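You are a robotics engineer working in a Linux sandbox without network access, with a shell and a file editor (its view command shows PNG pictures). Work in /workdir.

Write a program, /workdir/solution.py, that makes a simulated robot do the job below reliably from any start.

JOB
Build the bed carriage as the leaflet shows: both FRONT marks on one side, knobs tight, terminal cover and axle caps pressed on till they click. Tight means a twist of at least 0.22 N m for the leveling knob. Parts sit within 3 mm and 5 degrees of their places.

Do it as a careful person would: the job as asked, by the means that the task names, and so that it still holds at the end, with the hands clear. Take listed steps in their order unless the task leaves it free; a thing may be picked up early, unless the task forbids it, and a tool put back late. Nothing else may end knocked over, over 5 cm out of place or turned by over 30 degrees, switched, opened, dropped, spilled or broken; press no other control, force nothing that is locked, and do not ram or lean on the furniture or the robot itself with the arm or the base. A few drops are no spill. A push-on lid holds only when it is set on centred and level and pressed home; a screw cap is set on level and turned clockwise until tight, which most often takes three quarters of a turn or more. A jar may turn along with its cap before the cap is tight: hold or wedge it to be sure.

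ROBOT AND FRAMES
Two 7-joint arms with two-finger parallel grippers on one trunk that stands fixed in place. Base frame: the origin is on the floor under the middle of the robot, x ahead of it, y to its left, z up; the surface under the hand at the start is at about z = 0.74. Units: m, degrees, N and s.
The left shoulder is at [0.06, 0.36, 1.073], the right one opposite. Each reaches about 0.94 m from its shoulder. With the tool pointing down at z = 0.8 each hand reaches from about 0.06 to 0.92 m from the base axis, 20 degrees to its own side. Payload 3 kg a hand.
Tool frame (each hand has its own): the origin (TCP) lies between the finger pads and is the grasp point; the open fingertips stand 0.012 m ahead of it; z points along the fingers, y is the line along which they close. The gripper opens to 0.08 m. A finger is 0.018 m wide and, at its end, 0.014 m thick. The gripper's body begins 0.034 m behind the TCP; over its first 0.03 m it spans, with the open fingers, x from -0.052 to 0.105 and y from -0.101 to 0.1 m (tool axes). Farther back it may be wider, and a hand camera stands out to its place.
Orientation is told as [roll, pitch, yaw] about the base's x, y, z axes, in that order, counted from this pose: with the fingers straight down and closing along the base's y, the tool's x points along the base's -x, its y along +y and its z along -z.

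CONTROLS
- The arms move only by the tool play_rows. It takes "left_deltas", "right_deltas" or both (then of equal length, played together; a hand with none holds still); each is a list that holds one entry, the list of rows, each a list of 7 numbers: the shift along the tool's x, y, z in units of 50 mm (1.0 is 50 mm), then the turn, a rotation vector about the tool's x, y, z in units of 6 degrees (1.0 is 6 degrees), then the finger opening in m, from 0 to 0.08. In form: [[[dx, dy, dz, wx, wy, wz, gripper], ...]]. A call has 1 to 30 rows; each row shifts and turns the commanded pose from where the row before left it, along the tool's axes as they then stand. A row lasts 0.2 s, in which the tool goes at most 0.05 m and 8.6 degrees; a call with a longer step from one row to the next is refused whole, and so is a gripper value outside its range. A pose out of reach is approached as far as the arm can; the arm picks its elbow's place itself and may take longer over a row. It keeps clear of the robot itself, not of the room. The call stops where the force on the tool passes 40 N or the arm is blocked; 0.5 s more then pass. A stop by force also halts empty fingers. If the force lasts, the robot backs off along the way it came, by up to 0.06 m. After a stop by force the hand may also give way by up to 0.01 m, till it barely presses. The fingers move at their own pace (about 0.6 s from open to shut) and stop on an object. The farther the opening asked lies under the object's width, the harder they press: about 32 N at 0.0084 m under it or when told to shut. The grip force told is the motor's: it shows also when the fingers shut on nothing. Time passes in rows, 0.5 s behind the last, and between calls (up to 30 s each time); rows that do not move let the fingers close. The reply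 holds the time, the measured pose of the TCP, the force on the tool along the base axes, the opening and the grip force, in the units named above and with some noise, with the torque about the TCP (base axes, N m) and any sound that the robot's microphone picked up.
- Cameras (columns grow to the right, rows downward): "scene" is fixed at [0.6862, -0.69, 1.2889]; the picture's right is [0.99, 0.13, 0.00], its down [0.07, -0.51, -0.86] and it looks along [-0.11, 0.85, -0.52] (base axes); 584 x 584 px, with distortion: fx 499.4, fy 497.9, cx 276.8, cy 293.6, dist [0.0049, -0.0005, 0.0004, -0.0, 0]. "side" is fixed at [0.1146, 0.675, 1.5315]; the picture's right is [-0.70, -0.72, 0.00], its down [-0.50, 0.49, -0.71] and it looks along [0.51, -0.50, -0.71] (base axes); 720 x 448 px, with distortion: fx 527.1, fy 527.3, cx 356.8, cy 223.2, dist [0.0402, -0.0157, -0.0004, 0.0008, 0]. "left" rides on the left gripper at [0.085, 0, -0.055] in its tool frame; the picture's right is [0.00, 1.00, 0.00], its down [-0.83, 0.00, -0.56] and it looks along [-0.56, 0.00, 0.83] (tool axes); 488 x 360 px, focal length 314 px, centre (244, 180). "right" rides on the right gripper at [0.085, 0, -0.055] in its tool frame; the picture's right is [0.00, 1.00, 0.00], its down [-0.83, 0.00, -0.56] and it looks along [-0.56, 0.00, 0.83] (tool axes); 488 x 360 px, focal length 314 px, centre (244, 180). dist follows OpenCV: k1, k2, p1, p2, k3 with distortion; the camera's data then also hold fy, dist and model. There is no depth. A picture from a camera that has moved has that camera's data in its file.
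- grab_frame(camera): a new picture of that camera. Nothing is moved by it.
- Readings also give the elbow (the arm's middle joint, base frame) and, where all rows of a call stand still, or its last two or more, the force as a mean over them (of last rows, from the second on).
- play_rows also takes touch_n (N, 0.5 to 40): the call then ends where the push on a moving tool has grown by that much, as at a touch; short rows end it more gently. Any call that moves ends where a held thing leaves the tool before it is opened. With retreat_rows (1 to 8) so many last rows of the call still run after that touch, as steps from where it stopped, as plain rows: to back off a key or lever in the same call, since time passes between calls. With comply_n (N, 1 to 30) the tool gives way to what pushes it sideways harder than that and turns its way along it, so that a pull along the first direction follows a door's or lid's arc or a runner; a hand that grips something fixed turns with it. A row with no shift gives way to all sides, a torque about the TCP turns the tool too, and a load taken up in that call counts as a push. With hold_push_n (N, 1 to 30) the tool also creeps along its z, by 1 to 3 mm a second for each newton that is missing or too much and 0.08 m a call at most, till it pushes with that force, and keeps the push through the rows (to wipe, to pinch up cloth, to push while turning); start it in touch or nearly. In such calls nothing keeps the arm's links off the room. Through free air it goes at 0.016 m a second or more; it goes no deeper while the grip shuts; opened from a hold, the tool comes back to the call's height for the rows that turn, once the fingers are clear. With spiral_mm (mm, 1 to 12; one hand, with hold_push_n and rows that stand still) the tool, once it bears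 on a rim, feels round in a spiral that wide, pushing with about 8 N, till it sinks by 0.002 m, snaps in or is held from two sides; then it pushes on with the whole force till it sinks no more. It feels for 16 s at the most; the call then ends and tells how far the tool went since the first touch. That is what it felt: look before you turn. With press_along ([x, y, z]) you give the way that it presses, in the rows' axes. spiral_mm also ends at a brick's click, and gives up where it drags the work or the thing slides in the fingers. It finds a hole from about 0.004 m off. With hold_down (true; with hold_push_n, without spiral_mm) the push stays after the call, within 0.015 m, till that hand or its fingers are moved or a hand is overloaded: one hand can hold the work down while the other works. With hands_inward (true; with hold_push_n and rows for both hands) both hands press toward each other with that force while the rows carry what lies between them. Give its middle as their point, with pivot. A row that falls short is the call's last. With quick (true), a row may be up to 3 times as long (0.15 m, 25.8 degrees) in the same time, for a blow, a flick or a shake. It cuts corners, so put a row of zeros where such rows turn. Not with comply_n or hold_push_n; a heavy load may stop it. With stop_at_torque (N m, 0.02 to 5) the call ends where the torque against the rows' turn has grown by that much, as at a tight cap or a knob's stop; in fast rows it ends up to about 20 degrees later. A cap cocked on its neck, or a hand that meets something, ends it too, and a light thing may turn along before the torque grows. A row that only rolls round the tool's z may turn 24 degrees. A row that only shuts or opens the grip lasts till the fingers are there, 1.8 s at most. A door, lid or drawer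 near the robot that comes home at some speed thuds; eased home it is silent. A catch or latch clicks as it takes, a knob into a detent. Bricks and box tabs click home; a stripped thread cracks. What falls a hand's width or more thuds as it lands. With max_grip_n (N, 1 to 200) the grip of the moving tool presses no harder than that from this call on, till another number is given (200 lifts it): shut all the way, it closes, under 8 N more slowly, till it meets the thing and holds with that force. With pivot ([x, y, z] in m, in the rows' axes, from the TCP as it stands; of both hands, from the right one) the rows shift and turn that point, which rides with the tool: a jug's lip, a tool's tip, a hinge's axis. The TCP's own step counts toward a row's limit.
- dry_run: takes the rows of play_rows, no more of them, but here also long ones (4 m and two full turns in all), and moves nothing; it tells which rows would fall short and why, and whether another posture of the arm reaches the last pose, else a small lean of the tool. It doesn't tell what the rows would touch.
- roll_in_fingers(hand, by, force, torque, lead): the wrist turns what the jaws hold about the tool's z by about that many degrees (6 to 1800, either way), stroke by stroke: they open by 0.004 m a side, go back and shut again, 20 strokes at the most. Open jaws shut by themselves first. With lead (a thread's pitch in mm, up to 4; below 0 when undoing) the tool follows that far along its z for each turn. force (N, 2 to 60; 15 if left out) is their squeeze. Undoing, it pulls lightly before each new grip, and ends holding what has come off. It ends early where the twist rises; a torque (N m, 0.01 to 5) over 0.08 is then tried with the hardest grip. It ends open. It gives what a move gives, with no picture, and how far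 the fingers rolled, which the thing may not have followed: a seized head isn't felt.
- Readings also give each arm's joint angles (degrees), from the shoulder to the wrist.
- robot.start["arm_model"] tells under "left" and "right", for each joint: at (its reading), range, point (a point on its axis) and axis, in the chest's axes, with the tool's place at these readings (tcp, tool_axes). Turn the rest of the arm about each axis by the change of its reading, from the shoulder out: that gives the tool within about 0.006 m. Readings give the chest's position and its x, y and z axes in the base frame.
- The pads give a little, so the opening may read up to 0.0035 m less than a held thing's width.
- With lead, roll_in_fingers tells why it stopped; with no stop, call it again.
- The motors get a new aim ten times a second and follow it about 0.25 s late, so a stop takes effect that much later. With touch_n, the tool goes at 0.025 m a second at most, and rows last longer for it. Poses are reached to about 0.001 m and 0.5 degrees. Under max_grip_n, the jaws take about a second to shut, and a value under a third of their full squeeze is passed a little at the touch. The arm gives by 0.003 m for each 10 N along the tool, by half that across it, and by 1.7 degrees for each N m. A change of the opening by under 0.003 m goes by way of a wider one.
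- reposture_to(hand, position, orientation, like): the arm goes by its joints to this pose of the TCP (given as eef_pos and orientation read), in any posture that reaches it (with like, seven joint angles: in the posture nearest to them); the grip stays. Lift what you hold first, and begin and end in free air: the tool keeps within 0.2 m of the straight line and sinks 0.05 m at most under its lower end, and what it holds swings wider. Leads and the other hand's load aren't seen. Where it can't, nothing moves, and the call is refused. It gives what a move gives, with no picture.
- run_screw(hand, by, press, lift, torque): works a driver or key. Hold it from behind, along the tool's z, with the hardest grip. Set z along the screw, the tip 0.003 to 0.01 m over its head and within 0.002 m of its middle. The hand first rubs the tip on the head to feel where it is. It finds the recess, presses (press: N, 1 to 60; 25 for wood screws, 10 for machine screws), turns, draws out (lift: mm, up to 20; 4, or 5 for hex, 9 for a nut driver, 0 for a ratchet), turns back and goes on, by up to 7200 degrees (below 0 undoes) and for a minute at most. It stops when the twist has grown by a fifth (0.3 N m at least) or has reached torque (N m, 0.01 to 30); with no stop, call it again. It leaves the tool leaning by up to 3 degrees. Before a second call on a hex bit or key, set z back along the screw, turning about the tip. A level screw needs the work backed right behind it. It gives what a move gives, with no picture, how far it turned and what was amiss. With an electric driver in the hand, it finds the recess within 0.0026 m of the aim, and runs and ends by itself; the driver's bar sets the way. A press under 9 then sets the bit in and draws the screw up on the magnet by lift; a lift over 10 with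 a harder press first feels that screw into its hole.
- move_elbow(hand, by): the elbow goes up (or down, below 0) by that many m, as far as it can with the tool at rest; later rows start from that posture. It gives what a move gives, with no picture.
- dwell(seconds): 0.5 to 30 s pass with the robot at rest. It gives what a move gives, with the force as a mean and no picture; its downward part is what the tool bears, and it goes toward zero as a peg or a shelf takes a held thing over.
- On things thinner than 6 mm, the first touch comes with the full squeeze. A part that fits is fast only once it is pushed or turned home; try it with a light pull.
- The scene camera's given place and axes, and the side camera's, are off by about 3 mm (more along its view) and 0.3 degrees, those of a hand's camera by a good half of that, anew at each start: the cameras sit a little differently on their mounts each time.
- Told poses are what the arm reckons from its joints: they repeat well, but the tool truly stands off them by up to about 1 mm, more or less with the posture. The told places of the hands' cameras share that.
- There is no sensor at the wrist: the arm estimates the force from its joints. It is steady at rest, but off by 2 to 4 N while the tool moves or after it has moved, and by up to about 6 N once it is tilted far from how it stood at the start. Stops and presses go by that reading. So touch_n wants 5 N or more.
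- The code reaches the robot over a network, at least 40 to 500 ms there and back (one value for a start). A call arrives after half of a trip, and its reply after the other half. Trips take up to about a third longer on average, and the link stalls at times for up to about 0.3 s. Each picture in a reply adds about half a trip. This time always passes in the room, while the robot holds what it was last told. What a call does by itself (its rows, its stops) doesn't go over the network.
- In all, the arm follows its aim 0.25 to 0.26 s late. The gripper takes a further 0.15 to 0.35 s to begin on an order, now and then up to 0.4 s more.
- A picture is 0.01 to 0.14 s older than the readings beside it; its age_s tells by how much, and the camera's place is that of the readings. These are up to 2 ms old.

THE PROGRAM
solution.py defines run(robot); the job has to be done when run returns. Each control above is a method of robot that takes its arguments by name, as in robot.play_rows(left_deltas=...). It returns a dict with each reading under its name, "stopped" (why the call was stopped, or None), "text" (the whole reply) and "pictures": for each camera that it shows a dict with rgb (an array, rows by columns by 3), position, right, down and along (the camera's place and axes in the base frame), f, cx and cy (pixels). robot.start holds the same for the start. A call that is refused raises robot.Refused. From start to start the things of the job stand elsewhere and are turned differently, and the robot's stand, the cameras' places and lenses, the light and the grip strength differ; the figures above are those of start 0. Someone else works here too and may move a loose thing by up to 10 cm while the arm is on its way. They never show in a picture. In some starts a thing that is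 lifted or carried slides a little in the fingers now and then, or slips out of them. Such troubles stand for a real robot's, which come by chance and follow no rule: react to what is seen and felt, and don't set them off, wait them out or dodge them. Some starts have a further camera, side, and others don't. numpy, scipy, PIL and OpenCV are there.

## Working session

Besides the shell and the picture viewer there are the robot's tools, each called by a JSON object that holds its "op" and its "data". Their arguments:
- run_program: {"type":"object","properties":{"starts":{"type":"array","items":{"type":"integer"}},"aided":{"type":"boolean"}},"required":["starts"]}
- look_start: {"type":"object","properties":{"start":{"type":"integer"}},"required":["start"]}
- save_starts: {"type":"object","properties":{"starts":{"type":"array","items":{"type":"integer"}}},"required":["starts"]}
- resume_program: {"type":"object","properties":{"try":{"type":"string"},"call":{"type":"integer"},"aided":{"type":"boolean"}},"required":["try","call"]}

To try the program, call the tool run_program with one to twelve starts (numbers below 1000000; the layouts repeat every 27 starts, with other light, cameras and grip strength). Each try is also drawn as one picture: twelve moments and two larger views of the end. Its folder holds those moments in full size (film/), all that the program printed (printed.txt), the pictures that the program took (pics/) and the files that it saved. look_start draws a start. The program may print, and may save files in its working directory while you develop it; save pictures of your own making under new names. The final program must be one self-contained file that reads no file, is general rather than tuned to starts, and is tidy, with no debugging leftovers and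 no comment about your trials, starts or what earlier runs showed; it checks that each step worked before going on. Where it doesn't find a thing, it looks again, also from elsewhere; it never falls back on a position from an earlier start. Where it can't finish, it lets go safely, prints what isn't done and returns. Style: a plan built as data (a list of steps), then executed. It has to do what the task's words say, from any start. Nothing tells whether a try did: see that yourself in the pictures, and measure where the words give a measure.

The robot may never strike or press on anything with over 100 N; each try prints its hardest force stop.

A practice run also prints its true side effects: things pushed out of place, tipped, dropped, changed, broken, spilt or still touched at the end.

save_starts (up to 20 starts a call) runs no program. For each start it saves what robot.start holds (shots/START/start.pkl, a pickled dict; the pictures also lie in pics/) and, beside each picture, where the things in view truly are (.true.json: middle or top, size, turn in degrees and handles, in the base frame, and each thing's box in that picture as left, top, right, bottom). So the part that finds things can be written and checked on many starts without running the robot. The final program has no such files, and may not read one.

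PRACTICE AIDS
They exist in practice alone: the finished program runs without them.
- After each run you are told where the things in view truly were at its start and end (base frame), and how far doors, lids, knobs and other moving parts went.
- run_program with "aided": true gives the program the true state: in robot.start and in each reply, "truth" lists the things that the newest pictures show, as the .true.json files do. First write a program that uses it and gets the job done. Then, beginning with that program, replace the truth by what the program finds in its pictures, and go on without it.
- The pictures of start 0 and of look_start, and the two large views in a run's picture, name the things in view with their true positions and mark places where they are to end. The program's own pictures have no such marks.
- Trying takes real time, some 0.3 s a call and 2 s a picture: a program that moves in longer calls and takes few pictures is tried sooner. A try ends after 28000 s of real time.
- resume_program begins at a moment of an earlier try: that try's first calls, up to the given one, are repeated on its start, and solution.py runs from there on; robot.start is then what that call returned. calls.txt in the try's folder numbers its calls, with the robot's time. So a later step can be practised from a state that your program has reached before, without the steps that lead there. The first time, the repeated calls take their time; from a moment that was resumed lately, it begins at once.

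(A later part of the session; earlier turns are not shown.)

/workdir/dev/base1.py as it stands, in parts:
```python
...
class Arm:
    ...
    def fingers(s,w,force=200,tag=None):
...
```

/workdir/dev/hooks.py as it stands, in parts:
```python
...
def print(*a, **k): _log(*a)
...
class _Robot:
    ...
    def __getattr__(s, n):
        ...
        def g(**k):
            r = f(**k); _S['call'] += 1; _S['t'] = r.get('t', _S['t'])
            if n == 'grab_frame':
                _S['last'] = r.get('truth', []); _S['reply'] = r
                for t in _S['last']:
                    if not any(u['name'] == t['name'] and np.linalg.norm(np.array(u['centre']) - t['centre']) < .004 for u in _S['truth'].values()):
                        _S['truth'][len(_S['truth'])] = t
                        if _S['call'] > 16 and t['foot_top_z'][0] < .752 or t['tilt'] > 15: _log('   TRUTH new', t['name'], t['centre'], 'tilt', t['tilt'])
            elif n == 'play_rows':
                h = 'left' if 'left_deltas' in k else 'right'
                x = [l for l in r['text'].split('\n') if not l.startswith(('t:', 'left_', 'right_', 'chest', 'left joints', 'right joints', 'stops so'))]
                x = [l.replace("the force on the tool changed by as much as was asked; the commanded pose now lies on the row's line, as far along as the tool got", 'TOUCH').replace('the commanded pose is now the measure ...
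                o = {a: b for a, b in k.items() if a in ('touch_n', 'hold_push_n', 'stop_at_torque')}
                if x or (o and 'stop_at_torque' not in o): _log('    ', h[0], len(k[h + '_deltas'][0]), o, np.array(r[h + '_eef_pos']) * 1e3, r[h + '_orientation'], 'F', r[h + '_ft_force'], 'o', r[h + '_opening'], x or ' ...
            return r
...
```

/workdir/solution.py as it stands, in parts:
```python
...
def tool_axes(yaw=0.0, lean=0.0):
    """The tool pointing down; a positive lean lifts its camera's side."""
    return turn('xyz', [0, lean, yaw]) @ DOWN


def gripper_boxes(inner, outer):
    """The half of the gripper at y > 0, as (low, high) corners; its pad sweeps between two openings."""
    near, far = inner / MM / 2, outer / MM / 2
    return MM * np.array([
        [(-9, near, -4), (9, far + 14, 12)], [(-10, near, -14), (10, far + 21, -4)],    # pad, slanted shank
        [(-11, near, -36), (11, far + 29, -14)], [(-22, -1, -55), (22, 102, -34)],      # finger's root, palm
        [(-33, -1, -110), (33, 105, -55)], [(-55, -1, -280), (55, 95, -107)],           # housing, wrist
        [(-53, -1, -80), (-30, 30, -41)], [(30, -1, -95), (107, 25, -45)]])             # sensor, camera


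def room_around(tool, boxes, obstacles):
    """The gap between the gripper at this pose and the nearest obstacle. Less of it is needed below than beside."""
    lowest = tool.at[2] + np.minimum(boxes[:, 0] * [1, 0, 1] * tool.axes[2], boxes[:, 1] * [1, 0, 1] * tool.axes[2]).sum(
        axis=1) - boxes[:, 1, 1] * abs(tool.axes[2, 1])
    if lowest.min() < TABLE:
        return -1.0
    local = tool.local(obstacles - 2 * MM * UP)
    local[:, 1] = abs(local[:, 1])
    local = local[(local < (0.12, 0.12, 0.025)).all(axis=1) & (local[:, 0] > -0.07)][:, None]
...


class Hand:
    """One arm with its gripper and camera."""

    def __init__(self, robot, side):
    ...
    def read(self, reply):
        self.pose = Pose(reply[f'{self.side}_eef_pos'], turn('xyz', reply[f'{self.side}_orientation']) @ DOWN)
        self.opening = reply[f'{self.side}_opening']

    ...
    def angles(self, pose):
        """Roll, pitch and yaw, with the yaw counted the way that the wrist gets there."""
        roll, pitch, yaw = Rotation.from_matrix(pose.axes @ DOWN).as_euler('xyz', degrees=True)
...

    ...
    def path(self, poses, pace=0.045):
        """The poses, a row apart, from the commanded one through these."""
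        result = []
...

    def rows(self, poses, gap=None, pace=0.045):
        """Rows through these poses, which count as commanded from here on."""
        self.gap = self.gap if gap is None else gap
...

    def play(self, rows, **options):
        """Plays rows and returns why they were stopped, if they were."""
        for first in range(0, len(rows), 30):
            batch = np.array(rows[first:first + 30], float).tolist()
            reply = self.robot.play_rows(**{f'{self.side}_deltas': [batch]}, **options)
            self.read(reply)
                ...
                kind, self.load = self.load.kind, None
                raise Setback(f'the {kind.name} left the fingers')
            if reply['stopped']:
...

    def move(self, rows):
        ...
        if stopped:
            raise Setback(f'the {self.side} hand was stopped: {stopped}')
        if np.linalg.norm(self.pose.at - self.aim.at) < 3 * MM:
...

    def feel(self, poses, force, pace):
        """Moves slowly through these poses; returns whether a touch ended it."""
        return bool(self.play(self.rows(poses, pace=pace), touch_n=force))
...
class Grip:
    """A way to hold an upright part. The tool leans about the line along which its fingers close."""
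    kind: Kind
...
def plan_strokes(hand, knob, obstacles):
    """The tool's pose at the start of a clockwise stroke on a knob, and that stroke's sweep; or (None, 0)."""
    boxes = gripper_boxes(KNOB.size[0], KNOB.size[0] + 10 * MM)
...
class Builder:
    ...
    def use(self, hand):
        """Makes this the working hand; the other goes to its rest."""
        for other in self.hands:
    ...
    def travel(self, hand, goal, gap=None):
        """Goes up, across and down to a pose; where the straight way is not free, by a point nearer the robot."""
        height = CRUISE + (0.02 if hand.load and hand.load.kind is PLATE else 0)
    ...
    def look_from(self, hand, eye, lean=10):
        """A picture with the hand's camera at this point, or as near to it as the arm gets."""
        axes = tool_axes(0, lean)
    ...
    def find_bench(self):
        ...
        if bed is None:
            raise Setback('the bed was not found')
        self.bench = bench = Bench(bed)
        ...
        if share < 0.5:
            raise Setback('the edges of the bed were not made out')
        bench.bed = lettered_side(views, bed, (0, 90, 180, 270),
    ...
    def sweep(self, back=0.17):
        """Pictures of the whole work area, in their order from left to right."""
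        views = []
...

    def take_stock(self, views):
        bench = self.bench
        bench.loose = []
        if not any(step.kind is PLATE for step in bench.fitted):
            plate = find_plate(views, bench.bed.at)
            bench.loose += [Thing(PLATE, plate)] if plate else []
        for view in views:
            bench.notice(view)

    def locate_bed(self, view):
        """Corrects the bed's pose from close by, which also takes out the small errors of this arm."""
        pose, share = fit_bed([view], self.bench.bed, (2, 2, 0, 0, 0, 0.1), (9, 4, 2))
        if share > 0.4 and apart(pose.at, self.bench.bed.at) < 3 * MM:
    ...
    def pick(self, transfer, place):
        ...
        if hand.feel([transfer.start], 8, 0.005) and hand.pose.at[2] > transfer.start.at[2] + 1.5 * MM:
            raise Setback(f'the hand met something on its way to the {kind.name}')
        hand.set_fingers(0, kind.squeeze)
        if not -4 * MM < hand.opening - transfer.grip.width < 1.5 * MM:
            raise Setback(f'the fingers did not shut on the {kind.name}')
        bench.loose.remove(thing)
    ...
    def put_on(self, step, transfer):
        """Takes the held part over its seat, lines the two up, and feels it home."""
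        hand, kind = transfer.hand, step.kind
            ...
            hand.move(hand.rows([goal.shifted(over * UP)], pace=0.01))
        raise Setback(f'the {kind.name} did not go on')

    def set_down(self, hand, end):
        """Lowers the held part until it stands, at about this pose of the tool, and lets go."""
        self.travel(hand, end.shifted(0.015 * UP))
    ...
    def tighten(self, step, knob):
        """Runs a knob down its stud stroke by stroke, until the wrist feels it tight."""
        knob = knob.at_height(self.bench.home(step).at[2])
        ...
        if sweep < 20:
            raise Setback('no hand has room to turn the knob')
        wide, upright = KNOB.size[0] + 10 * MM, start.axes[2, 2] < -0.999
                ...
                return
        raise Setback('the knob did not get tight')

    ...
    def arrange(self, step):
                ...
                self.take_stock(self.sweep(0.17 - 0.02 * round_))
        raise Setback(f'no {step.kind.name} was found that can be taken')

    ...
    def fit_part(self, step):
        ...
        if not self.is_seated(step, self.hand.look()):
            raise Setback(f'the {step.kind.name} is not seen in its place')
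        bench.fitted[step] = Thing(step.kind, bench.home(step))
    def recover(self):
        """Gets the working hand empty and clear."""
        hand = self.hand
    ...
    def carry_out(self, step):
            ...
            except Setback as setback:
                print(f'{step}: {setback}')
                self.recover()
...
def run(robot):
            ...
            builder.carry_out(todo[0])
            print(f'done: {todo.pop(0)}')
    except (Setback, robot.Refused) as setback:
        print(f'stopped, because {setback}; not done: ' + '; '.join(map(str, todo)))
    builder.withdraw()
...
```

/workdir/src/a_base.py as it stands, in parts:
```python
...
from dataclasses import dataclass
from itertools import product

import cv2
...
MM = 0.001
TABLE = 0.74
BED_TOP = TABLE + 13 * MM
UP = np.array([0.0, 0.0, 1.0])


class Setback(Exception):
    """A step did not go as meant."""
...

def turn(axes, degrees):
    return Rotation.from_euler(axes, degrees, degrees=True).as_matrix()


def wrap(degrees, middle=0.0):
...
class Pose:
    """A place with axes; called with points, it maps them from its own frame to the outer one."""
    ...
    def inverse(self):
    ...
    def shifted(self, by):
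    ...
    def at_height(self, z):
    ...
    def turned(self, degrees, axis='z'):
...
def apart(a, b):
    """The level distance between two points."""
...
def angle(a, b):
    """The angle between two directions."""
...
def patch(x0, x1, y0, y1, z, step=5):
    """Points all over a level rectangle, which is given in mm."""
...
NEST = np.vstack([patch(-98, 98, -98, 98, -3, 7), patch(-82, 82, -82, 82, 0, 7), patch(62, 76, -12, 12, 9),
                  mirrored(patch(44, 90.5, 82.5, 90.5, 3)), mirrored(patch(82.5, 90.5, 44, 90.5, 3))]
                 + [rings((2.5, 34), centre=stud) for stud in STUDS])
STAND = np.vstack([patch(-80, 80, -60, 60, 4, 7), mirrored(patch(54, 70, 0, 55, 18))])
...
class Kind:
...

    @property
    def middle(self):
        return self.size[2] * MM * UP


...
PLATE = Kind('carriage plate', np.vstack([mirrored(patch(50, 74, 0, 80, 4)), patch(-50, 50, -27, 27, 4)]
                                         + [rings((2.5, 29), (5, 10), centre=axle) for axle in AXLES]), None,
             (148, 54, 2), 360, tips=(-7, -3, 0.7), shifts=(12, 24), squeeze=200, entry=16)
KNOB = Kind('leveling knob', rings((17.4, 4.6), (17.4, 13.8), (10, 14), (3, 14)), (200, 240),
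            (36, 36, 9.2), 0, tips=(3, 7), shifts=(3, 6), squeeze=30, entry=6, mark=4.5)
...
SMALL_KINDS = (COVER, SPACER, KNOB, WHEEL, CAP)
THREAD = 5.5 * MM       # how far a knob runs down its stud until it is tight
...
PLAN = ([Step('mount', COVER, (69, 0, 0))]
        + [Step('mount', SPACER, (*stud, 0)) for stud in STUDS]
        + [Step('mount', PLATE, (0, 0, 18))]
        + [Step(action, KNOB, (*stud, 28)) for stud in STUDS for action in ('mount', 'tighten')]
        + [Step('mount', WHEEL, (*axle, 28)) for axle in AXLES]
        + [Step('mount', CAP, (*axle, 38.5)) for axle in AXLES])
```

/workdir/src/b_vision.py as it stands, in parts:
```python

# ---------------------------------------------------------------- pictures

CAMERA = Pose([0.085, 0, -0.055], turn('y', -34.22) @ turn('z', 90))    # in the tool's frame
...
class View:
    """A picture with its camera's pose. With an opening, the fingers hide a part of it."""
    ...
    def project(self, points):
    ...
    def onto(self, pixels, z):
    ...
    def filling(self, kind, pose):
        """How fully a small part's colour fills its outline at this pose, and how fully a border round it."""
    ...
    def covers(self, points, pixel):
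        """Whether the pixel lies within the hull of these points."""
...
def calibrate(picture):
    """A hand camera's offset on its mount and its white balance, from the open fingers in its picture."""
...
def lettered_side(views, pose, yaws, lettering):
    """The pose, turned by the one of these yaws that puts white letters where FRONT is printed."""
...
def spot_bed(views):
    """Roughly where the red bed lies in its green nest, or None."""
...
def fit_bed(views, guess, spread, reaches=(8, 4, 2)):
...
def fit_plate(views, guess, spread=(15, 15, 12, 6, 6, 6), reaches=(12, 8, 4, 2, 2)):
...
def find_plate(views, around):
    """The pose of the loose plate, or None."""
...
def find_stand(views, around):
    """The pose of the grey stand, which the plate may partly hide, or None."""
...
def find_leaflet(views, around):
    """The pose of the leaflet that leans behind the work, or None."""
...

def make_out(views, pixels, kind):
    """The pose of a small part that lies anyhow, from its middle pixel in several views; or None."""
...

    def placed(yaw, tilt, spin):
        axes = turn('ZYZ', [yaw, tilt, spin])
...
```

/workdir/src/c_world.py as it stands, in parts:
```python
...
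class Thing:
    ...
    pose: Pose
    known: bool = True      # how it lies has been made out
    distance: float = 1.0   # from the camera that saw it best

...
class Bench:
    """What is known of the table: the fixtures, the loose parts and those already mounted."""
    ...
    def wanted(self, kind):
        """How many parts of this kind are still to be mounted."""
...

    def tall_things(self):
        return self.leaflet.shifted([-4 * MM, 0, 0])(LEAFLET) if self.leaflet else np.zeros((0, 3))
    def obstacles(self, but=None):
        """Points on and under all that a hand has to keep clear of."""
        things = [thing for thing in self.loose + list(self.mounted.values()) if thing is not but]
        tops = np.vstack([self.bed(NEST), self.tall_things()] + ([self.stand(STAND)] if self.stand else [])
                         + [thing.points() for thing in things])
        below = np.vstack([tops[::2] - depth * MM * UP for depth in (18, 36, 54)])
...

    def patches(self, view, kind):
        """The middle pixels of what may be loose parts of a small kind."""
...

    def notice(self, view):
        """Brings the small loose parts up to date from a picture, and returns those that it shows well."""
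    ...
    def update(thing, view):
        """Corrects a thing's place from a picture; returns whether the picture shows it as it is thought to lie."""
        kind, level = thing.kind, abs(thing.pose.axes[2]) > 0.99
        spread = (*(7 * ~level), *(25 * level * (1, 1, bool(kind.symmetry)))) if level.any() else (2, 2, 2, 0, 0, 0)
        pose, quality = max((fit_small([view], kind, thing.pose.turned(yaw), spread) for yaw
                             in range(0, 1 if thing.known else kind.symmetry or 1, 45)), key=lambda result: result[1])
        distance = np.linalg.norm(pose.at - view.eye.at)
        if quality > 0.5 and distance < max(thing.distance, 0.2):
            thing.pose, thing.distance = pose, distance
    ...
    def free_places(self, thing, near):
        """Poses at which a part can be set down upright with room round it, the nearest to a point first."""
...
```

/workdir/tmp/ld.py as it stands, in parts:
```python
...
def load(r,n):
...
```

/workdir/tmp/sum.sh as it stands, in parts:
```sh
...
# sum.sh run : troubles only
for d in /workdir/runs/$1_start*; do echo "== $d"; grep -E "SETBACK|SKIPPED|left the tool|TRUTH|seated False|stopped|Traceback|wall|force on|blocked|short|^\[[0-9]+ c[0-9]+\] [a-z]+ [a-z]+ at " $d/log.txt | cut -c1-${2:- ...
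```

```bash
cd /workdir && cat > src/d_hand.py <<'EOF'


# ---------------------------------------------------------------- the hands

DOWN = np.diag([-1.0, 1.0, -1.0])
CRUISE = TABLE + 0.095      # height of the TCP at which a hand and its load pass over the work
STRETCH = 0.716             # the farthest that a wrist gets from its shoulder
ROOM = 2.5 * MM             # the least room that a hand needs beside it
PLAY = 9 * MM               # how much wider than a part the fingers open round it


def tool_axes(yaw=0.0, lean=0.0):
    """The tool pointing down; a positive lean lifts its camera's side."""
    return turn('xyz', [0, lean, yaw]) @ DOWN


def gripper_boxes(inner, outer):
    """The half of the gripper at y > 0, as (low, high) corners; its pad sweeps between two openings."""
    near, far = inner / MM / 2, outer / MM / 2
    return MM * np.array([
        [(-9, near, -4), (9, far + 14, 12)], [(-10, near, -14), (10, far + 21, -4)],    # pad, slanted shank
        [(-11, near, -36), (11, far + 29, -14)], [(-22, -1, -55), (22, 102, -34)],      # finger's root, palm
        [(-33, -1, -110), (33, 105, -55)], [(-55, -1, -280), (55, 95, -107)],           # housing, wrist
        [(-53, -1, -80), (-30, 30, -41)], [(30, -1, -95), (107, 25, -45)]])             # sensor, camera


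def room_around(tool, boxes, obstacles):
    """The gap between the gripper at this pose and the nearest obstacle. Less of it is needed below than beside."""
    heights = (boxes * (1, 0, 1) * tool.axes[2]).min(axis=1).sum(axis=1) - boxes[:, 1, 1] * abs(tool.axes[2, 1])
    if tool.at[2] + heights.min() < TABLE:
        return -1.0
    local = tool.local(obstacles - 2 * MM * UP)
    local[:, 1] = abs(local[:, 1])
    local = local[(local < (0.12, 0.12, 0.025)).all(axis=1) & (local[:, 0] > -0.07)][:, None]
    return np.maximum(boxes[:, 0] - local, local - boxes[:, 1]).max(axis=2).min(initial=0.012)


class Hand:
    """One arm with its gripper and camera."""

    def __init__(self, robot, side):
        self.robot, self.side = robot, side
        self.sign = 1 if side == 'left' else -1
        self.shoulder = np.array([0.06, 0.36 * self.sign, 1.073])
        self.rest = Pose([0.45, 0.48 * self.sign, 1.0], DOWN)
        self.mount, self.gain = calibrate(robot.start['pictures'][side])
        self.read(robot.start)
        self.aim, self.gap = self.pose, 0.08    # the commanded pose and opening
        self.load = None                        # the thing in its fingers, posed in the tool's frame
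        self.heard_click = False

    @property
    def resting(self):
        return np.linalg.norm(self.aim.at - self.rest.at) < 0.01

    def read(self, reply):
        self.pose = Pose(reply[f'{self.side}_eef_pos'], turn('xyz', reply[f'{self.side}_orientation']) @ DOWN)
        self.opening, self.text = reply[f'{self.side}_opening'], reply.get('text', '')

    def look(self):
        picture = self.robot.grab_frame(camera=self.side)['pictures'][self.side]
        return View(picture, self.mount, self.gain, self.opening)

    def bearing(self, at):
        return np.degrees(np.arctan2(at[1] - self.shoulder[1], at[0] - self.shoulder[0]))

    def angles(self, pose):
        """Roll, pitch and yaw, with the yaw counted the way that the wrist gets there."""
        x, y, z = (pose.axes @ DOWN).T
        roll, pitch, yaw = np.degrees([np.arctan2(y[2], z[2]), -np.arcsin(x[2]), np.arctan2(x[1], x[0])])
        return np.array([roll, pitch, wrap(yaw, self.bearing(pose.at) - 45 * self.sign)])

    def twist(self, pose):
        return (self.angles(pose)[2] - self.bearing(pose.at)) * self.sign

    def stretch(self, pose):
        wrist = pose.local(self.shoulder) + (0, 0, 0.207)
        return np.hypot(wrist[2], np.hypot(*wrist[:2]) - 0.088)

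    def reaches(self, pose):
        return self.stretch(pose) <= STRETCH and pose.at[1] * self.sign > -0.24 and -205 <= self.twist(pose) <= 110

    def effort(self, pose):
        """How awkward a pose is for this arm, and how much of a turn it takes to get there."""
        return (abs(self.twist(pose)) / 120 + abs(self.angles(pose)[2] - self.angles(self.aim)[2]) / 400
                + max(0, self.stretch(pose) - 0.7) / 0.008)

    def path(self, poses, pace=0.045):
        """The poses, a row apart, from the commanded one through these."""
        result = []
        for a, b in zip([self.aim] + poses, poses):
            start, change = self.angles(a), self.angles(b) - self.angles(a)
            count = int(np.ceil(max(np.linalg.norm(b.at - a.at) / pace, np.linalg.norm(change) / 7.5) - 1e-6))
            result += [Pose(a.at + (b.at - a.at) * k / count, turn('xyz', start + change * k / count) @ DOWN)
                       for k in range(1, count + 1)]
        return result

    def rows(self, poses, gap=None, pace=0.045):
        """Rows through these poses, which count as commanded from here on."""
        self.gap = self.gap if gap is None else gap
        rows = []
        for pose in self.path(poses, pace):
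            step = self.aim.inverse() * pose
            rows.append([*step.at / 0.05, *Rotation.from_matrix(step.axes).as_rotvec(degrees=True) / 6, self.gap])
            self.aim = pose
        return rows

    def play(self, rows, **options):
        """Plays rows and returns why they were stopped, if they were."""
        for first in range(0, len(rows), 30):
            batch = np.array(rows[first:first + 30], float).tolist()
            reply = self.robot.play_rows(**{f'{self.side}_deltas': [batch]}, **options)
            self.read(reply)
            self.heard_click |= 'snap' in self.text or 'click' in self.text
            if reply['stopped'] or 'hold_push_n' in options:
                self.aim = self.pose
            if self.load and ('left the tool' in self.text or self.opening < 5 * MM):
                kind, self.load, self.aim = self.load.kind, None, self.pose
                raise Setback(f'the {kind.name} left the fingers')
            if reply['stopped']:
                return reply['stopped']
        return None

    def move(self, rows):
        """Plays rows through free air, and makes up for what the tool then stands off its aim."""
        stopped, goal = self.play(rows), self.aim
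        miss = goal.inverse() * self.pose
        if np.linalg.norm(miss.at) > 2.5 * MM or Rotation.from_matrix(miss.axes).magnitude() > np.radians(1.5):
            self.aim = self.pose
            stopped = self.play(self.rows([goal], pace=0.025))
        else:
            self.aim = goal * Pose(0.3 * miss.at)
        if stopped:
            raise Setback(f'the {self.side} hand was stopped: {stopped}')

    def feel(self, poses, force, pace):
        """Moves slowly through these poses; returns whether a touch ended it."""
        return bool(self.play(self.rows(poses, pace=pace), touch_n=force))

    def search(self, force, spiral):
        """Presses down and feels round for a pin; returns whether the held part is caught on one."""
        self.play([[0] * 6 + [self.gap]] * 3, hold_push_n=force, spiral_mm=spiral,
                  press_along=(-UP @ self.aim.axes).tolist())
        return 'held from two sides' in self.text

    def set_fingers(self, gap, force=200):
        self.gap, self.load = min(gap, 0.08), None
        self.play([[0] * 6 + [self.gap]], max_grip_n=force)


# ---------------------------------------------------------------- choosing grasps

@dataclass(frozen=True)
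class Grip:
    """A way to hold an upright part. The tool leans about the line along which its fingers close."""
    kind: Kind
    yaw: float
    lean: float
    shift: float
    tip: float

    @property
    def width(self):
        return self.kind.size[self.yaw % 180 == 0] * MM

    @property
    def cost(self):
        return (abs(self.lean) / 8 + abs(self.shift) / self.kind.size[0] * 7 + self.kind.tips.index(self.tip) / 2
                + (self.yaw == 90))

    def tools(self, part, yaws):
        """The tool's poses for a part at this pose, turned by each of these yaws."""
        height = self.tip + 12 * np.cos(np.radians(self.lean)) + 9 * abs(np.sin(np.radians(self.lean)))
        hold = Pose([self.shift * MM, 0, height * MM], tool_axes(0, self.lean))
        return [part.turned(self.yaw + yaw) * hold for yaw in yaws]


def grips_for(kind):
    yaws = {0: (0,), 180: (0, 90), 360: (0, 180)}[kind.symmetry]
    shifts = [0] + [sign * shift for shift in kind.shifts for sign in (1, -1)]
    leans = (0, -10, 10, -15, 15, -20, 20, 25, 30, 35, 40, 45)
    return sorted((Grip(kind, *choice) for choice in product(yaws, leans, shifts, kind.tips)),
                  key=lambda grip: grip.cost)


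@dataclass
class Transfer:
    """How one hand takes a thing elsewhere: the width that it grips, and the tool's poses at both ends."""
    hand: Hand
    thing: Thing
    width: float
    start: Pose
    end: Pose
    cost: float


def nearby(obstacles, at):
    return obstacles[np.hypot(*(obstacles - at)[:, :2].T) < 0.25]


def best_stance(hand, tools, width, obstacles):
    """The easiest of these poses that is in reach and has room, with its cost; or (None, infinity)."""
    boxes = gripper_boxes(width, width + PLAY)
    best, least = None, np.inf
    for cost, tool in sorted(((hand.effort(tool), tool) for tool in tools if hand.reaches(tool)), key=itemgetter(0)):
        if cost >= least:
            break
        room = room_around(tool, boxes, obstacles)
        cost += max(0, 7 * MM - room) / (2 * MM)
        if room >= ROOM and cost < least:
            best, least = tool, cost
    return best, least


def plan_transfer(bench, hands, things, place):
    """The easiest way to take one of these upright things to a place, or None."""
    best = None
    for thing in filter(bench.is_uncovered, things):
        obstacles, yaws = bench.obstacles(but=thing), range(0, 360, thing.kind.symmetry or 15)
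        at_start, at_end = nearby(obstacles, thing.pose.at), nearby(obstacles, place.at)
        able = [hand for hand in hands if max(apart(hand.shoulder, pose.at) for pose in (thing.pose, place)) < 0.92]
        for grip, hand in product(grips_for(thing.kind), able):
            cost = grip.cost + apart(thing.pose.at, place.at) + 0.5 * hand.resting
            if best and cost >= best.cost:
                continue
            start, start_cost = best_stance(hand, grip.tools(thing.pose, yaws), grip.width, at_start)
            end, end_cost = best_stance(hand, grip.tools(place, yaws) if start else [], grip.width, at_end)
            if end and (best is None or cost + start_cost + end_cost < best.cost):
                best = Transfer(hand, thing, grip.width, start, end, cost + start_cost + end_cost)
    return best


def plan_relay(bench, hands, thing, seat=None):
    """A way to move an upright thing to a free place, from which it can be taken to a seat if one is given."""
    near = thing.pose.at if seat is None else (thing.pose.at + seat.at) / 2 - (0.15, 0, 0)
    places = [place for place in bench.free_places(thing, near) if apart(place.at, thing.pose.at) > 0.04]
    if not plan_transfer(bench, hands, [thing], thing.pose):
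        return None
    for place in places:
        if seat is None or plan_transfer(bench, hands, [Thing(thing.kind, place)], seat):
            transfer = plan_transfer(bench, hands, [thing], place)
            if transfer:
                return transfer
    return None


def level_grasps(thing):
    """Frames at a fallen thing's middle, with z up and y along a line on which fingers can close; and its width there."""
    kind, axes = thing.kind, thing.pose.axes
    if kind.symmetry:
        lines = [(axes[:, 0], kind.size[0]), (axes[:, 1], kind.size[1])]
    elif abs(axes[2, 2]) > 0.99:
        lines = [(turn('z', yaw)[:, 1], kind.size[0]) for yaw in range(0, 180, 15)]
    else:
        lines = [(np.cross(axes[:, 2], UP), kind.size[0])]
    lines.append((axes[:, 2], kind.solid[:, 2].max() / MM))
    return [(Pose(thing.middle, turn('z', np.degrees(np.arctan2(line[1], line[0])) + side)), width * MM)
            for line, width in lines if abs(line[2]) < 0.45 for side in (90, -90)]


def plan_tipping(bench, hands, thing):
    """A way to take a fallen thing to a free place and leave it nearer to upright, or None.

    The tool takes it leaning one way and lets go leaning the other, which turns it by up to a right angle.
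    """
    kind, obstacles, margin = thing.kind, bench.obstacles(but=thing), 1.5 * MM * UP
    places = bench.free_places(thing, bench.bed.at + (-0.08, np.copysign(0.2, thing.pose.at[1] - bench.bed.at[1]), 0))
    grasps, at_start = level_grasps(thing), nearby(obstacles, thing.pose.at)

    def hold(lean, offset):
        return Pose(-margin, tool_axes(0, lean)) * Pose([-offset[0] * MM, 0, -offset[1] * MM])

    @cache
    def start_for(hand, frame, width, lean, offset):
        return best_stance(hand, [frame * hold(lean, offset)], width, at_start)

    @cache
    def end_for(hand, height, width, lean, offset):
        for place, lift in product(places[:8], (0, 2, 4)):
            tools = [place.shifted((height + lift) * MM * UP).turned(yaw) * hold(lean, offset) for yaw in range(0, 360, 30)]
            end, cost = best_stance(hand, tools, width, nearby(obstacles, place.at))
            if end:
                return end, cost + lift / 3
        return None, np.inf

    choices, leans = [], (-35, -30, -25, -20, -10, 0, 15, 30, 40, 45, 50, 55)
    for (frame, width), first, last in product(grasps, leans, leans):
        axes = turn('y', last - first) @ frame.axes.T @ thing.pose.axes
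        tilt = angle(axes[:, 2], UP)
        tilt = min(tilt, 180 - tilt) if kind.mark is None else tilt
        rest = 90 * round(tilt / 90)
        if abs(tilt - rest) <= (13 if rest else 30):
            height = -round(min((np.vstack([kind.solid, [0, 0, 0]]) - kind.middle) @ axes[2]) / MM)
            cost = rest / 9 + abs(tilt - rest) / 5 + (abs(first) + abs(last)) / 60
            choices += [(cost + abs(x) / 6 + max(0, z - 8) / 3, frame, width, first, last, (x, z), height)
                        for x, z in product((0, 3, -3, 6, -6), (6, 9, 11.5))]
    best = None
    for (cost, frame, width, first, last, offset, height), hand in product(sorted(choices, key=itemgetter(0)), hands):
        if best and cost >= best.cost - 1:
            break
        start, start_cost = start_for(hand, frame, width, first, offset)
        end, end_cost = end_for(hand, height, width, last, offset) if start else (None, np.inf)
        if end and (best is None or cost + start_cost + end_cost < best.cost):
            best = Transfer(hand, thing, width, start.shifted(margin), end.shifted(margin), cost + start_cost + end_cost)
    return best


def plan_looks(bench, hands, thing):
    """Up to three (hand, pose) from which a thing is seen close by, from directions as unlike as can be."""
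    obstacles = nearby(bench.obstacles(but=thing), thing.pose.at)
    around, boxes, options = obstacles - thing.middle, gripper_boxes(0, 0.08), []
    for hand, yaw, lean, distance in product(hands, range(0, 360, 20), (-10, 5, 25), (0.14, 0.2)):
        axes = tool_axes(yaw, lean)
        tool = Pose(thing.middle - axes @ CAMERA([0, -0.01, distance]), axes)
        if hand.reaches(tool) and room_around(tool, boxes, obstacles) > 10 * MM:
            way = (tool(CAMERA.at) - thing.middle) / distance
            hidden = ((around @ way > 8 * MM) & (np.linalg.norm(np.cross(around, way), axis=1) < 7 * MM)).any()
            options.append((hand, tool, way, 4 * hand.effort(tool) + 200 * distance + 40 * hidden))
    chosen = []
    for _ in range(3 if options else 0):
        chosen.append(min(options, key=lambda option: option[3] + 12 * sum(option[0] is not other[0] for other in chosen)
                          - min([60] + [angle(option[2], other[2]) for other in chosen])))
    return sorted((option[:2] for option in chosen), key=lambda look: (look[0].resting, look[0].twist(look[1])))


def plan_strokes(hand, knob, obstacles):
    """The tool's pose at the start of a clockwise stroke on a knob, and that stroke's sweep; or (None, 0)."""
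    best, sweep = None, 0
    for lean in (0, 10, -10, 15, 20, 25, 30, 35):
        grip, first, run = Grip(KNOB, 0, lean, 0, KNOB.tips[0]), None, 0
        boxes = gripper_boxes(grip.width, grip.width + PLAY)
        top = hand.bearing(knob) + (105 if hand.sign > 0 else 200)
        for tool in grip.tools(Pose(knob), top - np.arange(0, 306, 5)):
            if hand.reaches(tool) and room_around(tool, boxes, obstacles) >= ROOM:
                first, run = (first, run + 5) if first else (tool, 0)
                if sweep < run <= 285:
                    best, sweep = first, run
            else:
                first = None
        if sweep >= 100:
            break
    return best, sweep
EOF
cat > src/e_job.py <<'EOF'


# ---------------------------------------------------------------- the job

class Builder:
    def __init__(self, robot):
        self.robot = robot
        self.hands = [Hand(robot, 'left'), Hand(robot, 'right')]
        self.hand = self.hands[0]
        self.bench = None

    # ---- getting about

    def use(self, hand):
        """Makes this the working hand; the other goes to its rest."""
        for other in self.hands:
            if other is not hand and not other.resting:
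                self.travel(other, other.rest, 0.08)
        self.hand = hand
        return hand

    def travel(self, hand, goal, gap=None):
        """Goes up, across and down to a pose; where the straight way is not free, by a point nearer the robot."""
        height, boxes = CRUISE, gripper_boxes(0, 0.08)
        if hand.load and hand.load.kind is PLATE:
            height, boxes = CRUISE + 0.02, np.vstack([boxes, [[(-0.095, -0.001, -0.03), (0.095, 0.08, 0.03)]]])
        start, end = (pose.at_height(max(pose.at[2], height)) for pose in (hand.aim, goal))
        obstacles = self.bench.tall_things() if self.bench else np.zeros((0, 3))
        routes = [[start, end]]
        for back in (0.05, 0.1, 0.16, 0.22):
            via = (start.at + end.at) / 2 - (back, 0, 0)
            routes.append([start, Pose(via, start.axes), Pose(via, end.axes), end])
        route = next((route for route in routes if all(
            hand.stretch(pose) < STRETCH + MM and room_around(pose, boxes, obstacles) > 5 * MM
            for pose in hand.path(route)[len(hand.path(route[:1])):])), routes[-1])
        hand.move(hand.rows(route[:1]) + hand.rows(route[1:], gap) + hand.rows([goal], pace=0.025))

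    def rise(self):
        self.travel(self.hand, self.hand.aim.at_height(max(self.hand.aim.at[2], CRUISE + 0.02)))

    def look_from(self, hand, eye, lean=10):
        """A picture with the hand's camera at this point, or as near to it as the arm gets."""
        axes = tool_axes(0, lean)
        pose = Pose(eye - axes @ CAMERA.at, axes)
        while hand.stretch(pose) > STRETCH - 0.014:
            pose = pose.shifted((hand.shoulder - pose.at) * (0.01, 0.01, 0))
        self.travel(self.use(hand), pose, 0.08)
        return hand.look()

    # ---- finding things

    def sweep(self, back=0.17, lean=10):
        """Pictures of the whole work area, in their order from left to right."""
        views = []
        for hand in sorted(self.hands, key=lambda hand: hand is not self.hand):
            views += [self.look_from(hand, self.bench.bed.at + (-back, y, 0.36), lean)
                      for y in ((0.12, 0.27, 0.42) if hand.sign > 0 else (-0.03, -0.18, -0.33))]
        return sorted(views, key=lambda view: -view.eye.at[1])

    def survey(self):
        """Finds the fixtures and the loose parts."""
        bed = spot_bed([View(picture, opening=0.08 if name in ('left', 'right') else None)
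                        for name, picture in self.robot.start['pictures'].items()])
        for hand, x in product(self.hands, (0.4, 0.55)):
            bed = bed or spot_bed([self.look_from(hand, [x, 0.12 * hand.sign, TABLE + 0.42])])
        if bed is None:
            raise Setback('the bed was not found')
        self.bench = bench = Bench(bed)
        for outlook in OUTLOOKS:
            views = self.sweep(*outlook)
            bed, share = fit_bed(views[1:-1], bench.bed, (8, 8, 0, 0, 0, 4))
            bench.leaflet = bench.leaflet or find_leaflet(views, bed.at)
            if share > 0.5 and bench.leaflet:
                break
        if share <= 0.5:
            raise Setback('the edges of the bed were not made out')
        bench.bed = lettered_side(views, bed, (0, 90, 180, 270),
                                  np.vstack([patch(-63, -57, y, y + 18, 0, 1) for y in (22, -40)]))
        bench.stand = find_stand(views, bench.bed.at)
        for thing in bench.take_stock(views):
            thing.known = True
        bench.ground = np.vstack([bench.bed(NEST)] + [thing.points() for thing in bench.loose if thing.known]
                                 + ([bench.stand(STAND)] if bench.stand else []))

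    def inspect(self, thing):
        """Makes out how a small thing lies from close pictures; it is forgotten if they show no such part."""
        bench = self.bench
        bench.loose.remove(thing)
        views = []
        for hand, pose in plan_looks(bench, self.hands, thing):
            self.travel(self.use(hand), pose, 0.08)
            views.append(hand.look())
        others = [other for other in bench.parts(thing.kind) if other.known]
        patches = [[pixel for pixel in bench.patches(view, thing.kind)
                    if not any(view.covers(other.points(), pixel) for other in others)] for view in views]
        pose = make_out(views, patches, thing.kind, thing.middle)
        if pose:
            bench.loose.append(Thing(thing.kind, pose, distance=0.2))

    def locate_bed(self, view):
        """Corrects the bed's pose from close by, which also takes out the small errors of this arm."""
        pose, share = fit_bed([view], self.bench.bed, (2, 2, 0, 0, 0, 0.1), (9, 4, 2))
        if share > 0.4 and apart(pose.at, self.bench.bed.at) < 4 * MM:
            self.bench.bed = pose

    def is_seated(self, step, view):
        seat = self.bench.seat(step)
        if step.kind is PLATE:
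            pose, share = fit_plate([view], seat, (3, 3, 2, 1, 1, 1), (9, 4, 2))
            return share > 0.45 and np.linalg.norm(pose.at - seat.at) < 4.5 * MM
        return view.filling(step.kind, seat)[0] > 0.6

    # ---- handling

    def pick(self, transfer):
        """Looks at the thing from just above and takes it; returns False if it does not lie as was thought."""
        bench, hand, thing, kind = self.bench, self.use(transfer.hand), transfer.thing, transfer.thing.kind
        hold, extra = thing.pose.inverse() * transfer.start, 0.03 if kind is PLATE else 0
        self.travel(hand, transfer.start.at_height(max(CRUISE + extra, transfer.start.at[2] + 0.06)),
                    transfer.width + PLAY + extra / 10)
        view = hand.look()
        thing.known = thing in bench.notice(view) or kind is PLATE and bench.update(thing, view)
        start, boxes = thing.pose * hold, gripper_boxes(transfer.width, transfer.width + PLAY)
        if not thing.known or room_around(start, boxes, bench.obstacles(but=thing)) < ROOM - MM:
            return False
        thing.known = False
        self.travel(hand, start.shifted((0.03 + extra / 2) * UP))
        if hand.feel([start], 8, 5 * MM) and hand.pose.at[2] > start.at[2] + 1.5 * MM:
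            raise Setback(f'the hand met something on its way to the {kind.name}')
        hand.set_fingers(0, kind.squeeze)
        if not -4 * MM < hand.opening - transfer.width < 1.5 * MM:
            raise Setback(f'the fingers did not shut on the {kind.name}')
        bench.loose.remove(thing)
        held = hand.pose.inverse() * thing.pose
        hand.load = Thing(kind, held.shifted([0, -held(kind.middle)[1], 0]))
        return True

    def set_down(self, end, known):
        """Lowers the held part until it stands, at about this pose of the tool, and lets go."""
        hand = self.hand
        self.travel(hand, end.shifted(0.015 * UP))
        hand.feel([end.shifted(-MM * UP)], 6, 2.5 * MM)
        self.bench.loose.append(Thing(hand.load.kind, hand.pose * hand.load.pose, known, distance=0.5))
        hand.set_fingers(hand.opening + PLAY)
        self.rise()

    def rearrangement(self, step, moved):
        """A transfer that brings a part for this step nearer to being mounted, or None."""
        bench, hands = self.bench, self.hands
        parts = [thing for thing in bench.parts(step.kind) if thing.known]
        plans = (plan_relay(bench, hands, thing, bench.seat(step)) if thing.upright
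                 else plan_tipping(bench, hands, thing) for thing in parts)
        transfer = next(filter(None, plans), None)
        if transfer or moved is None:
            return transfer
        spots = [thing.middle for thing in parts] + [bench.seat(step).at]
        for thing in sorted(bench.loose, key=lambda thing: thing.kind is not PLATE):
            in_the_way = thing not in parts and any(apart(thing.middle, spot) < 0.07 for spot in spots)
            if thing.known and thing.kind not in moved and (in_the_way or thing.kind is PLATE is not step.kind):
                transfer = plan_relay(bench, hands, thing) if thing.upright else plan_tipping(bench, hands, thing)
                if transfer:
                    moved += [PLATE] if thing.kind is PLATE else []
                    return transfer
        return None

    def fetch(self, step):
        """Takes a part for this step. Where none can go straight to its seat, it looks about and rearranges things."""
        bench, outlooks, moved = self.bench, list(OUTLOOKS), None
        for _ in range(30):
            doubtful = bench.doubtful(step.kind)
            if doubtful:
                self.inspect(doubtful[0])
                continue
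            ready = [thing for thing in bench.parts(step.kind) if thing.known and thing.upright]
            direct = plan_transfer(bench, self.hands, ready, bench.seat(step))
            transfer = direct or self.rearrangement(step, moved)
            if transfer is None:
                if not outlooks:
                    break
                bench.take_stock(self.sweep(*outlooks.pop(0)))
                moved = moved or []
            elif self.pick(transfer):
                if direct:
                    return transfer
                self.set_down(transfer.end, known=transfer.thing.upright)
        raise Setback(f'no {step.kind.name} was found that can be taken')

    def put_on(self, step, end):
        """Takes the held part over its seat, lines the two up, and feels it home."""
        hand, kind = self.hand, step.kind
        over = (kind.entry + 12) * MM * UP
        self.travel(hand, end.shifted(over))
        for spiral in (4, 7):
            view = hand.look()
            self.locate_bed(view)
            if kind is PLATE:
                measure_slide(hand, view)
            seat = self.bench.seat(step)
            goal = Pose(seat.at, seat.axes if kind is PLATE else end.axes @ hand.load.pose.axes) * hand.load.pose.inverse()
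            hand.heard_click = False
            hand.feel([goal.shifted(over - 3 * MM * UP), goal.shifted(-MM * UP)], 5, 2.5 * MM)
            caught, height = False, np.inf
            while not hand.heard_click and hand.pose.at[2] < height - 4 * MM:
                height = hand.pose.at[2]
                if not kind.clicks and height < goal.at[2] + 2 * MM:
                    return
                caught = hand.search(10, spiral)
            if hand.heard_click or caught and not kind.clicks and hand.pose.at[2] < goal.at[2] + 8 * MM:
                return
            if hand.feel([hand.aim.shifted(6 * MM * UP)], 8, 1.5 * MM) and kind.clicks:
                return
            hand.move(hand.rows([goal.shifted(over)], pace=0.01))
        raise Setback(f'the {kind.name} did not go on')

    # ---- the steps

    def mount(self, step):
        transfer = self.fetch(step)
        self.put_on(step, transfer.end)
        self.hand.set_fingers(transfer.width + PLAY - MM)
        self.rise()
        view = self.hand.look()
        self.locate_bed(view)
        if not self.is_seated(step, view):
            raise Setback(f'the {step.kind.name} is not seen in its place')
        self.bench.mounted[step.seat] = Thing(step.kind, self.bench.seat(step))

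    def tighten(self, step):
        """Runs a knob down its stud stroke by stroke, until the wrist feels it tight."""
        knob = self.bench.mounted[step.seat]
        home, obstacles = self.bench.seat(step).shifted(-THREAD * UP), self.bench.obstacles(but=knob)
        hand, start, sweep = max(((hand, *plan_strokes(hand, home.at, obstacles)) for hand in self.hands),
                                 key=lambda plan: min(plan[2], 60) + (plan[0] is self.hand))
        if sweep < 20:
            raise Setback('no hand has room to turn the knob')
        wide, leaning = KNOB.size[0] * MM + PLAY, start.axes[2, 2] > -0.999
        axis, fast = (-UP @ start.axes, 16) if leaning else (UP, 24)

        def rolls(degrees, gap, rate):
            count = int(np.ceil(abs(degrees) / rate))
            return [[0, 0, 0, *axis * degrees / count / 6, gap]] * count

        def stroke(degrees, rate, torque):
            """Grips, turns, opens and turns back; returns whether the turn met this torque."""
            hand.move(hand.rows([start], wide))
            hand.set_fingers(0, 32)
            if abs(hand.opening - KNOB.size[0] * MM) > 4 * MM:
                raise Setback('the fingers did not shut on the knob')
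            stopped = hand.play(rolls(degrees, 0, rate) + [[0] * 6 + [wide]] + rolls(-degrees, wide, fast),
                                stop_at_torque=torque, quick=bool(leaning))
            hand.gap = wide
            if stopped:
                hand.set_fingers(wide)
            return bool(stopped) and 'torque' in hand.text + stopped

        self.travel(self.use(hand), start, wide)
        for _ in range(0, 3300, sweep):
            if stroke(sweep, fast, 0.25) and stroke(min(sweep, 45), 3, 0.34):
                knob.pose = home
                self.rise()
                return
        raise Setback('the knob did not get tight')

    def recover(self):
        """Gets the working hand empty and clear."""
        hand, bench = self.hand, self.bench
        hand.aim = hand.pose
        try:
            if hand.load:
                self.rise()
                thing = Thing(hand.load.kind, hand.pose * hand.load.pose)
                ends = [place.turned(yaw) * Pose(axes=thing.pose.axes) * hand.load.pose.inverse()
                        for place in bench.free_places(thing, bench.bed.at - (0.15, 0, 0)) for yaw in (0, 180)]
                end, _ = best_stance(hand, ends, hand.opening, bench.obstacles())
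                self.set_down(end or hand.aim.at_height(TABLE + 0.02), known=False)
        finally:
            hand.set_fingers(hand.opening + PLAY)
        self.rise()

    def carry_out(self, step):
        for attempt in range(6):
            try:
                if attempt:
                    self.recover()
                    self.bench.take_stock(self.sweep())
                return getattr(self, step.action)(step)
            except (Setback, self.robot.Refused) as setback:
                print(f'{step}: {setback}')
        raise Setback(f'it could not {step}')

    def withdraw(self):
        """Lets go of what is still held and takes both hands clear."""
        for hand in sorted(self.hands, key=lambda hand: hand is not self.hand):
            try:
                if hand.gap == 0:
                    self.recover()
                self.travel(hand, hand.rest, 0.08)
            except (Setback, self.robot.Refused) as setback:
                print(f'the {hand.side} hand did not get back to its rest: {setback}')


def measure_slide(hand, view):
    """Notes where the held plate has got to, if it has slid in the fingers."""
    expected = hand.pose * hand.load.pose
    pose, share = fit_plate([view], expected, (5, 0.3, 2, 0.3, 0.7, 0.3), (14, 8, 4, 2))
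    if share > 0.4 and apart(pose.at, expected.at) > 2 * MM:
        hand.load.pose = hand.pose.inverse() * expected.shifted((pose.at - expected.at) * (1, 1, 0))


def run(robot):
    builder, todo = Builder(robot), list(PLAN)
    try:
        builder.survey()
        while todo:
            builder.carry_out(todo[0])
            print(f'done: {todo.pop(0)}')
    except (Setback, robot.Refused) as setback:
        print(f'stopped, because {setback}; not done: ' + '; '.join(map(str, todo)))
    builder.withdraw()
EOF
python3 - <<'EOF'
import re
p='/workdir/src/a_base.py'; s=open(p).read()
s=s.replace("from itertools import product\n","from functools import cache\nfrom itertools import product\nfrom operator import itemgetter\n")
s=s.replace("""UP = np.array([0.0, 0.0, 1.0])
""","""UP = np.array([0.0, 0.0, 1.0])
OUTLOOKS = ((0.17, 10), (0.05, 25), (0.26, 0))      # for sweeps: the camera's distance before the bed, the tool's lean
""")
s=s.replace('''def turn(axes, degrees):
    return Rotation.from_euler(axes, degrees, degrees=True).as_matrix()
''','''def turn(axes, degrees):
    return Rotation.from_euler(axes, degrees, degrees=True).as_matrix()
''')
open(p,'w').write(s)

p='/workdir/src/b_vision.py'; s=open(p).read()
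old=s[s.index("def make_out("):s.index("    def placed(yaw")]
new='''def triangulate(views, patches, near):
    """The point near another on which patches of several views agree best, and the views that show it."""
    points = np.array([view.onto(pixel, TABLE + height * MM) for view, pixels in zip(views, patches)
                       for pixel in pixels for height in range(4, 66)]).reshape(-1, 3)
    if not len(points):
        return near, []
    misses = np.array([np.linalg.norm(view.project(points)[:, None] - np.reshape(pixels, (-1, 2)), axis=2)
                       .min(axis=1, initial=14) for view, pixels in zip(views, patches)])
    best = (misses.sum(axis=0) + np.hypot(*(points - near)[:, :2].T) / (5 * MM)).argmin()
    return points[best], [view for view, miss in zip(views, misses[:, best]) if miss < 14]


def make_out(views, patches, kind, near):
    """The pose of a small part that lies anyhow near a point, from the patches in several views; or None."""
    middle, views = triangulate(views, patches, near)
    if len(views) < 2:
        return None

'''
s=s.replace(old,new)
open(p,'w').write(s)

p='/workdir/src/c_world.py'; s=open(p).read()
s=s.replace('''    @property
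    def tilt(self):
        return angle(self.pose.axes[:, 2], UP)
''','''    @property
    def upright(self):
        return angle(self.pose.axes[:, 2], UP) < (40 if self.kind is PLATE else 8)
''')
s=s.replace("    distance: float = 1.0   # from the camera that saw it best","    distance: float = np.inf    # from the nearest camera that showed it well").replace("    known: bool = True      # how","    known: bool = True          # how")
s=s.replace('''    def tall_things(self):''','''    def doubtful(self, kind):
        """What may be the parts of a small kind that are missing, the likeliest first."""
        parts = self.parts(kind)
        if kind is PLATE or sum(thing.known for thing in parts) >= self.wanted(kind):
            return []
        return sorted((thing for thing in parts if not thing.known),
                      key=lambda thing: (thing.distance, apart(thing.pose.at, self.bed.at)))

    def tall_things(self):''')
s=s.replace('''        things = [thing for thing in self.loose + list(self.mounted.values()) if thing is not but]
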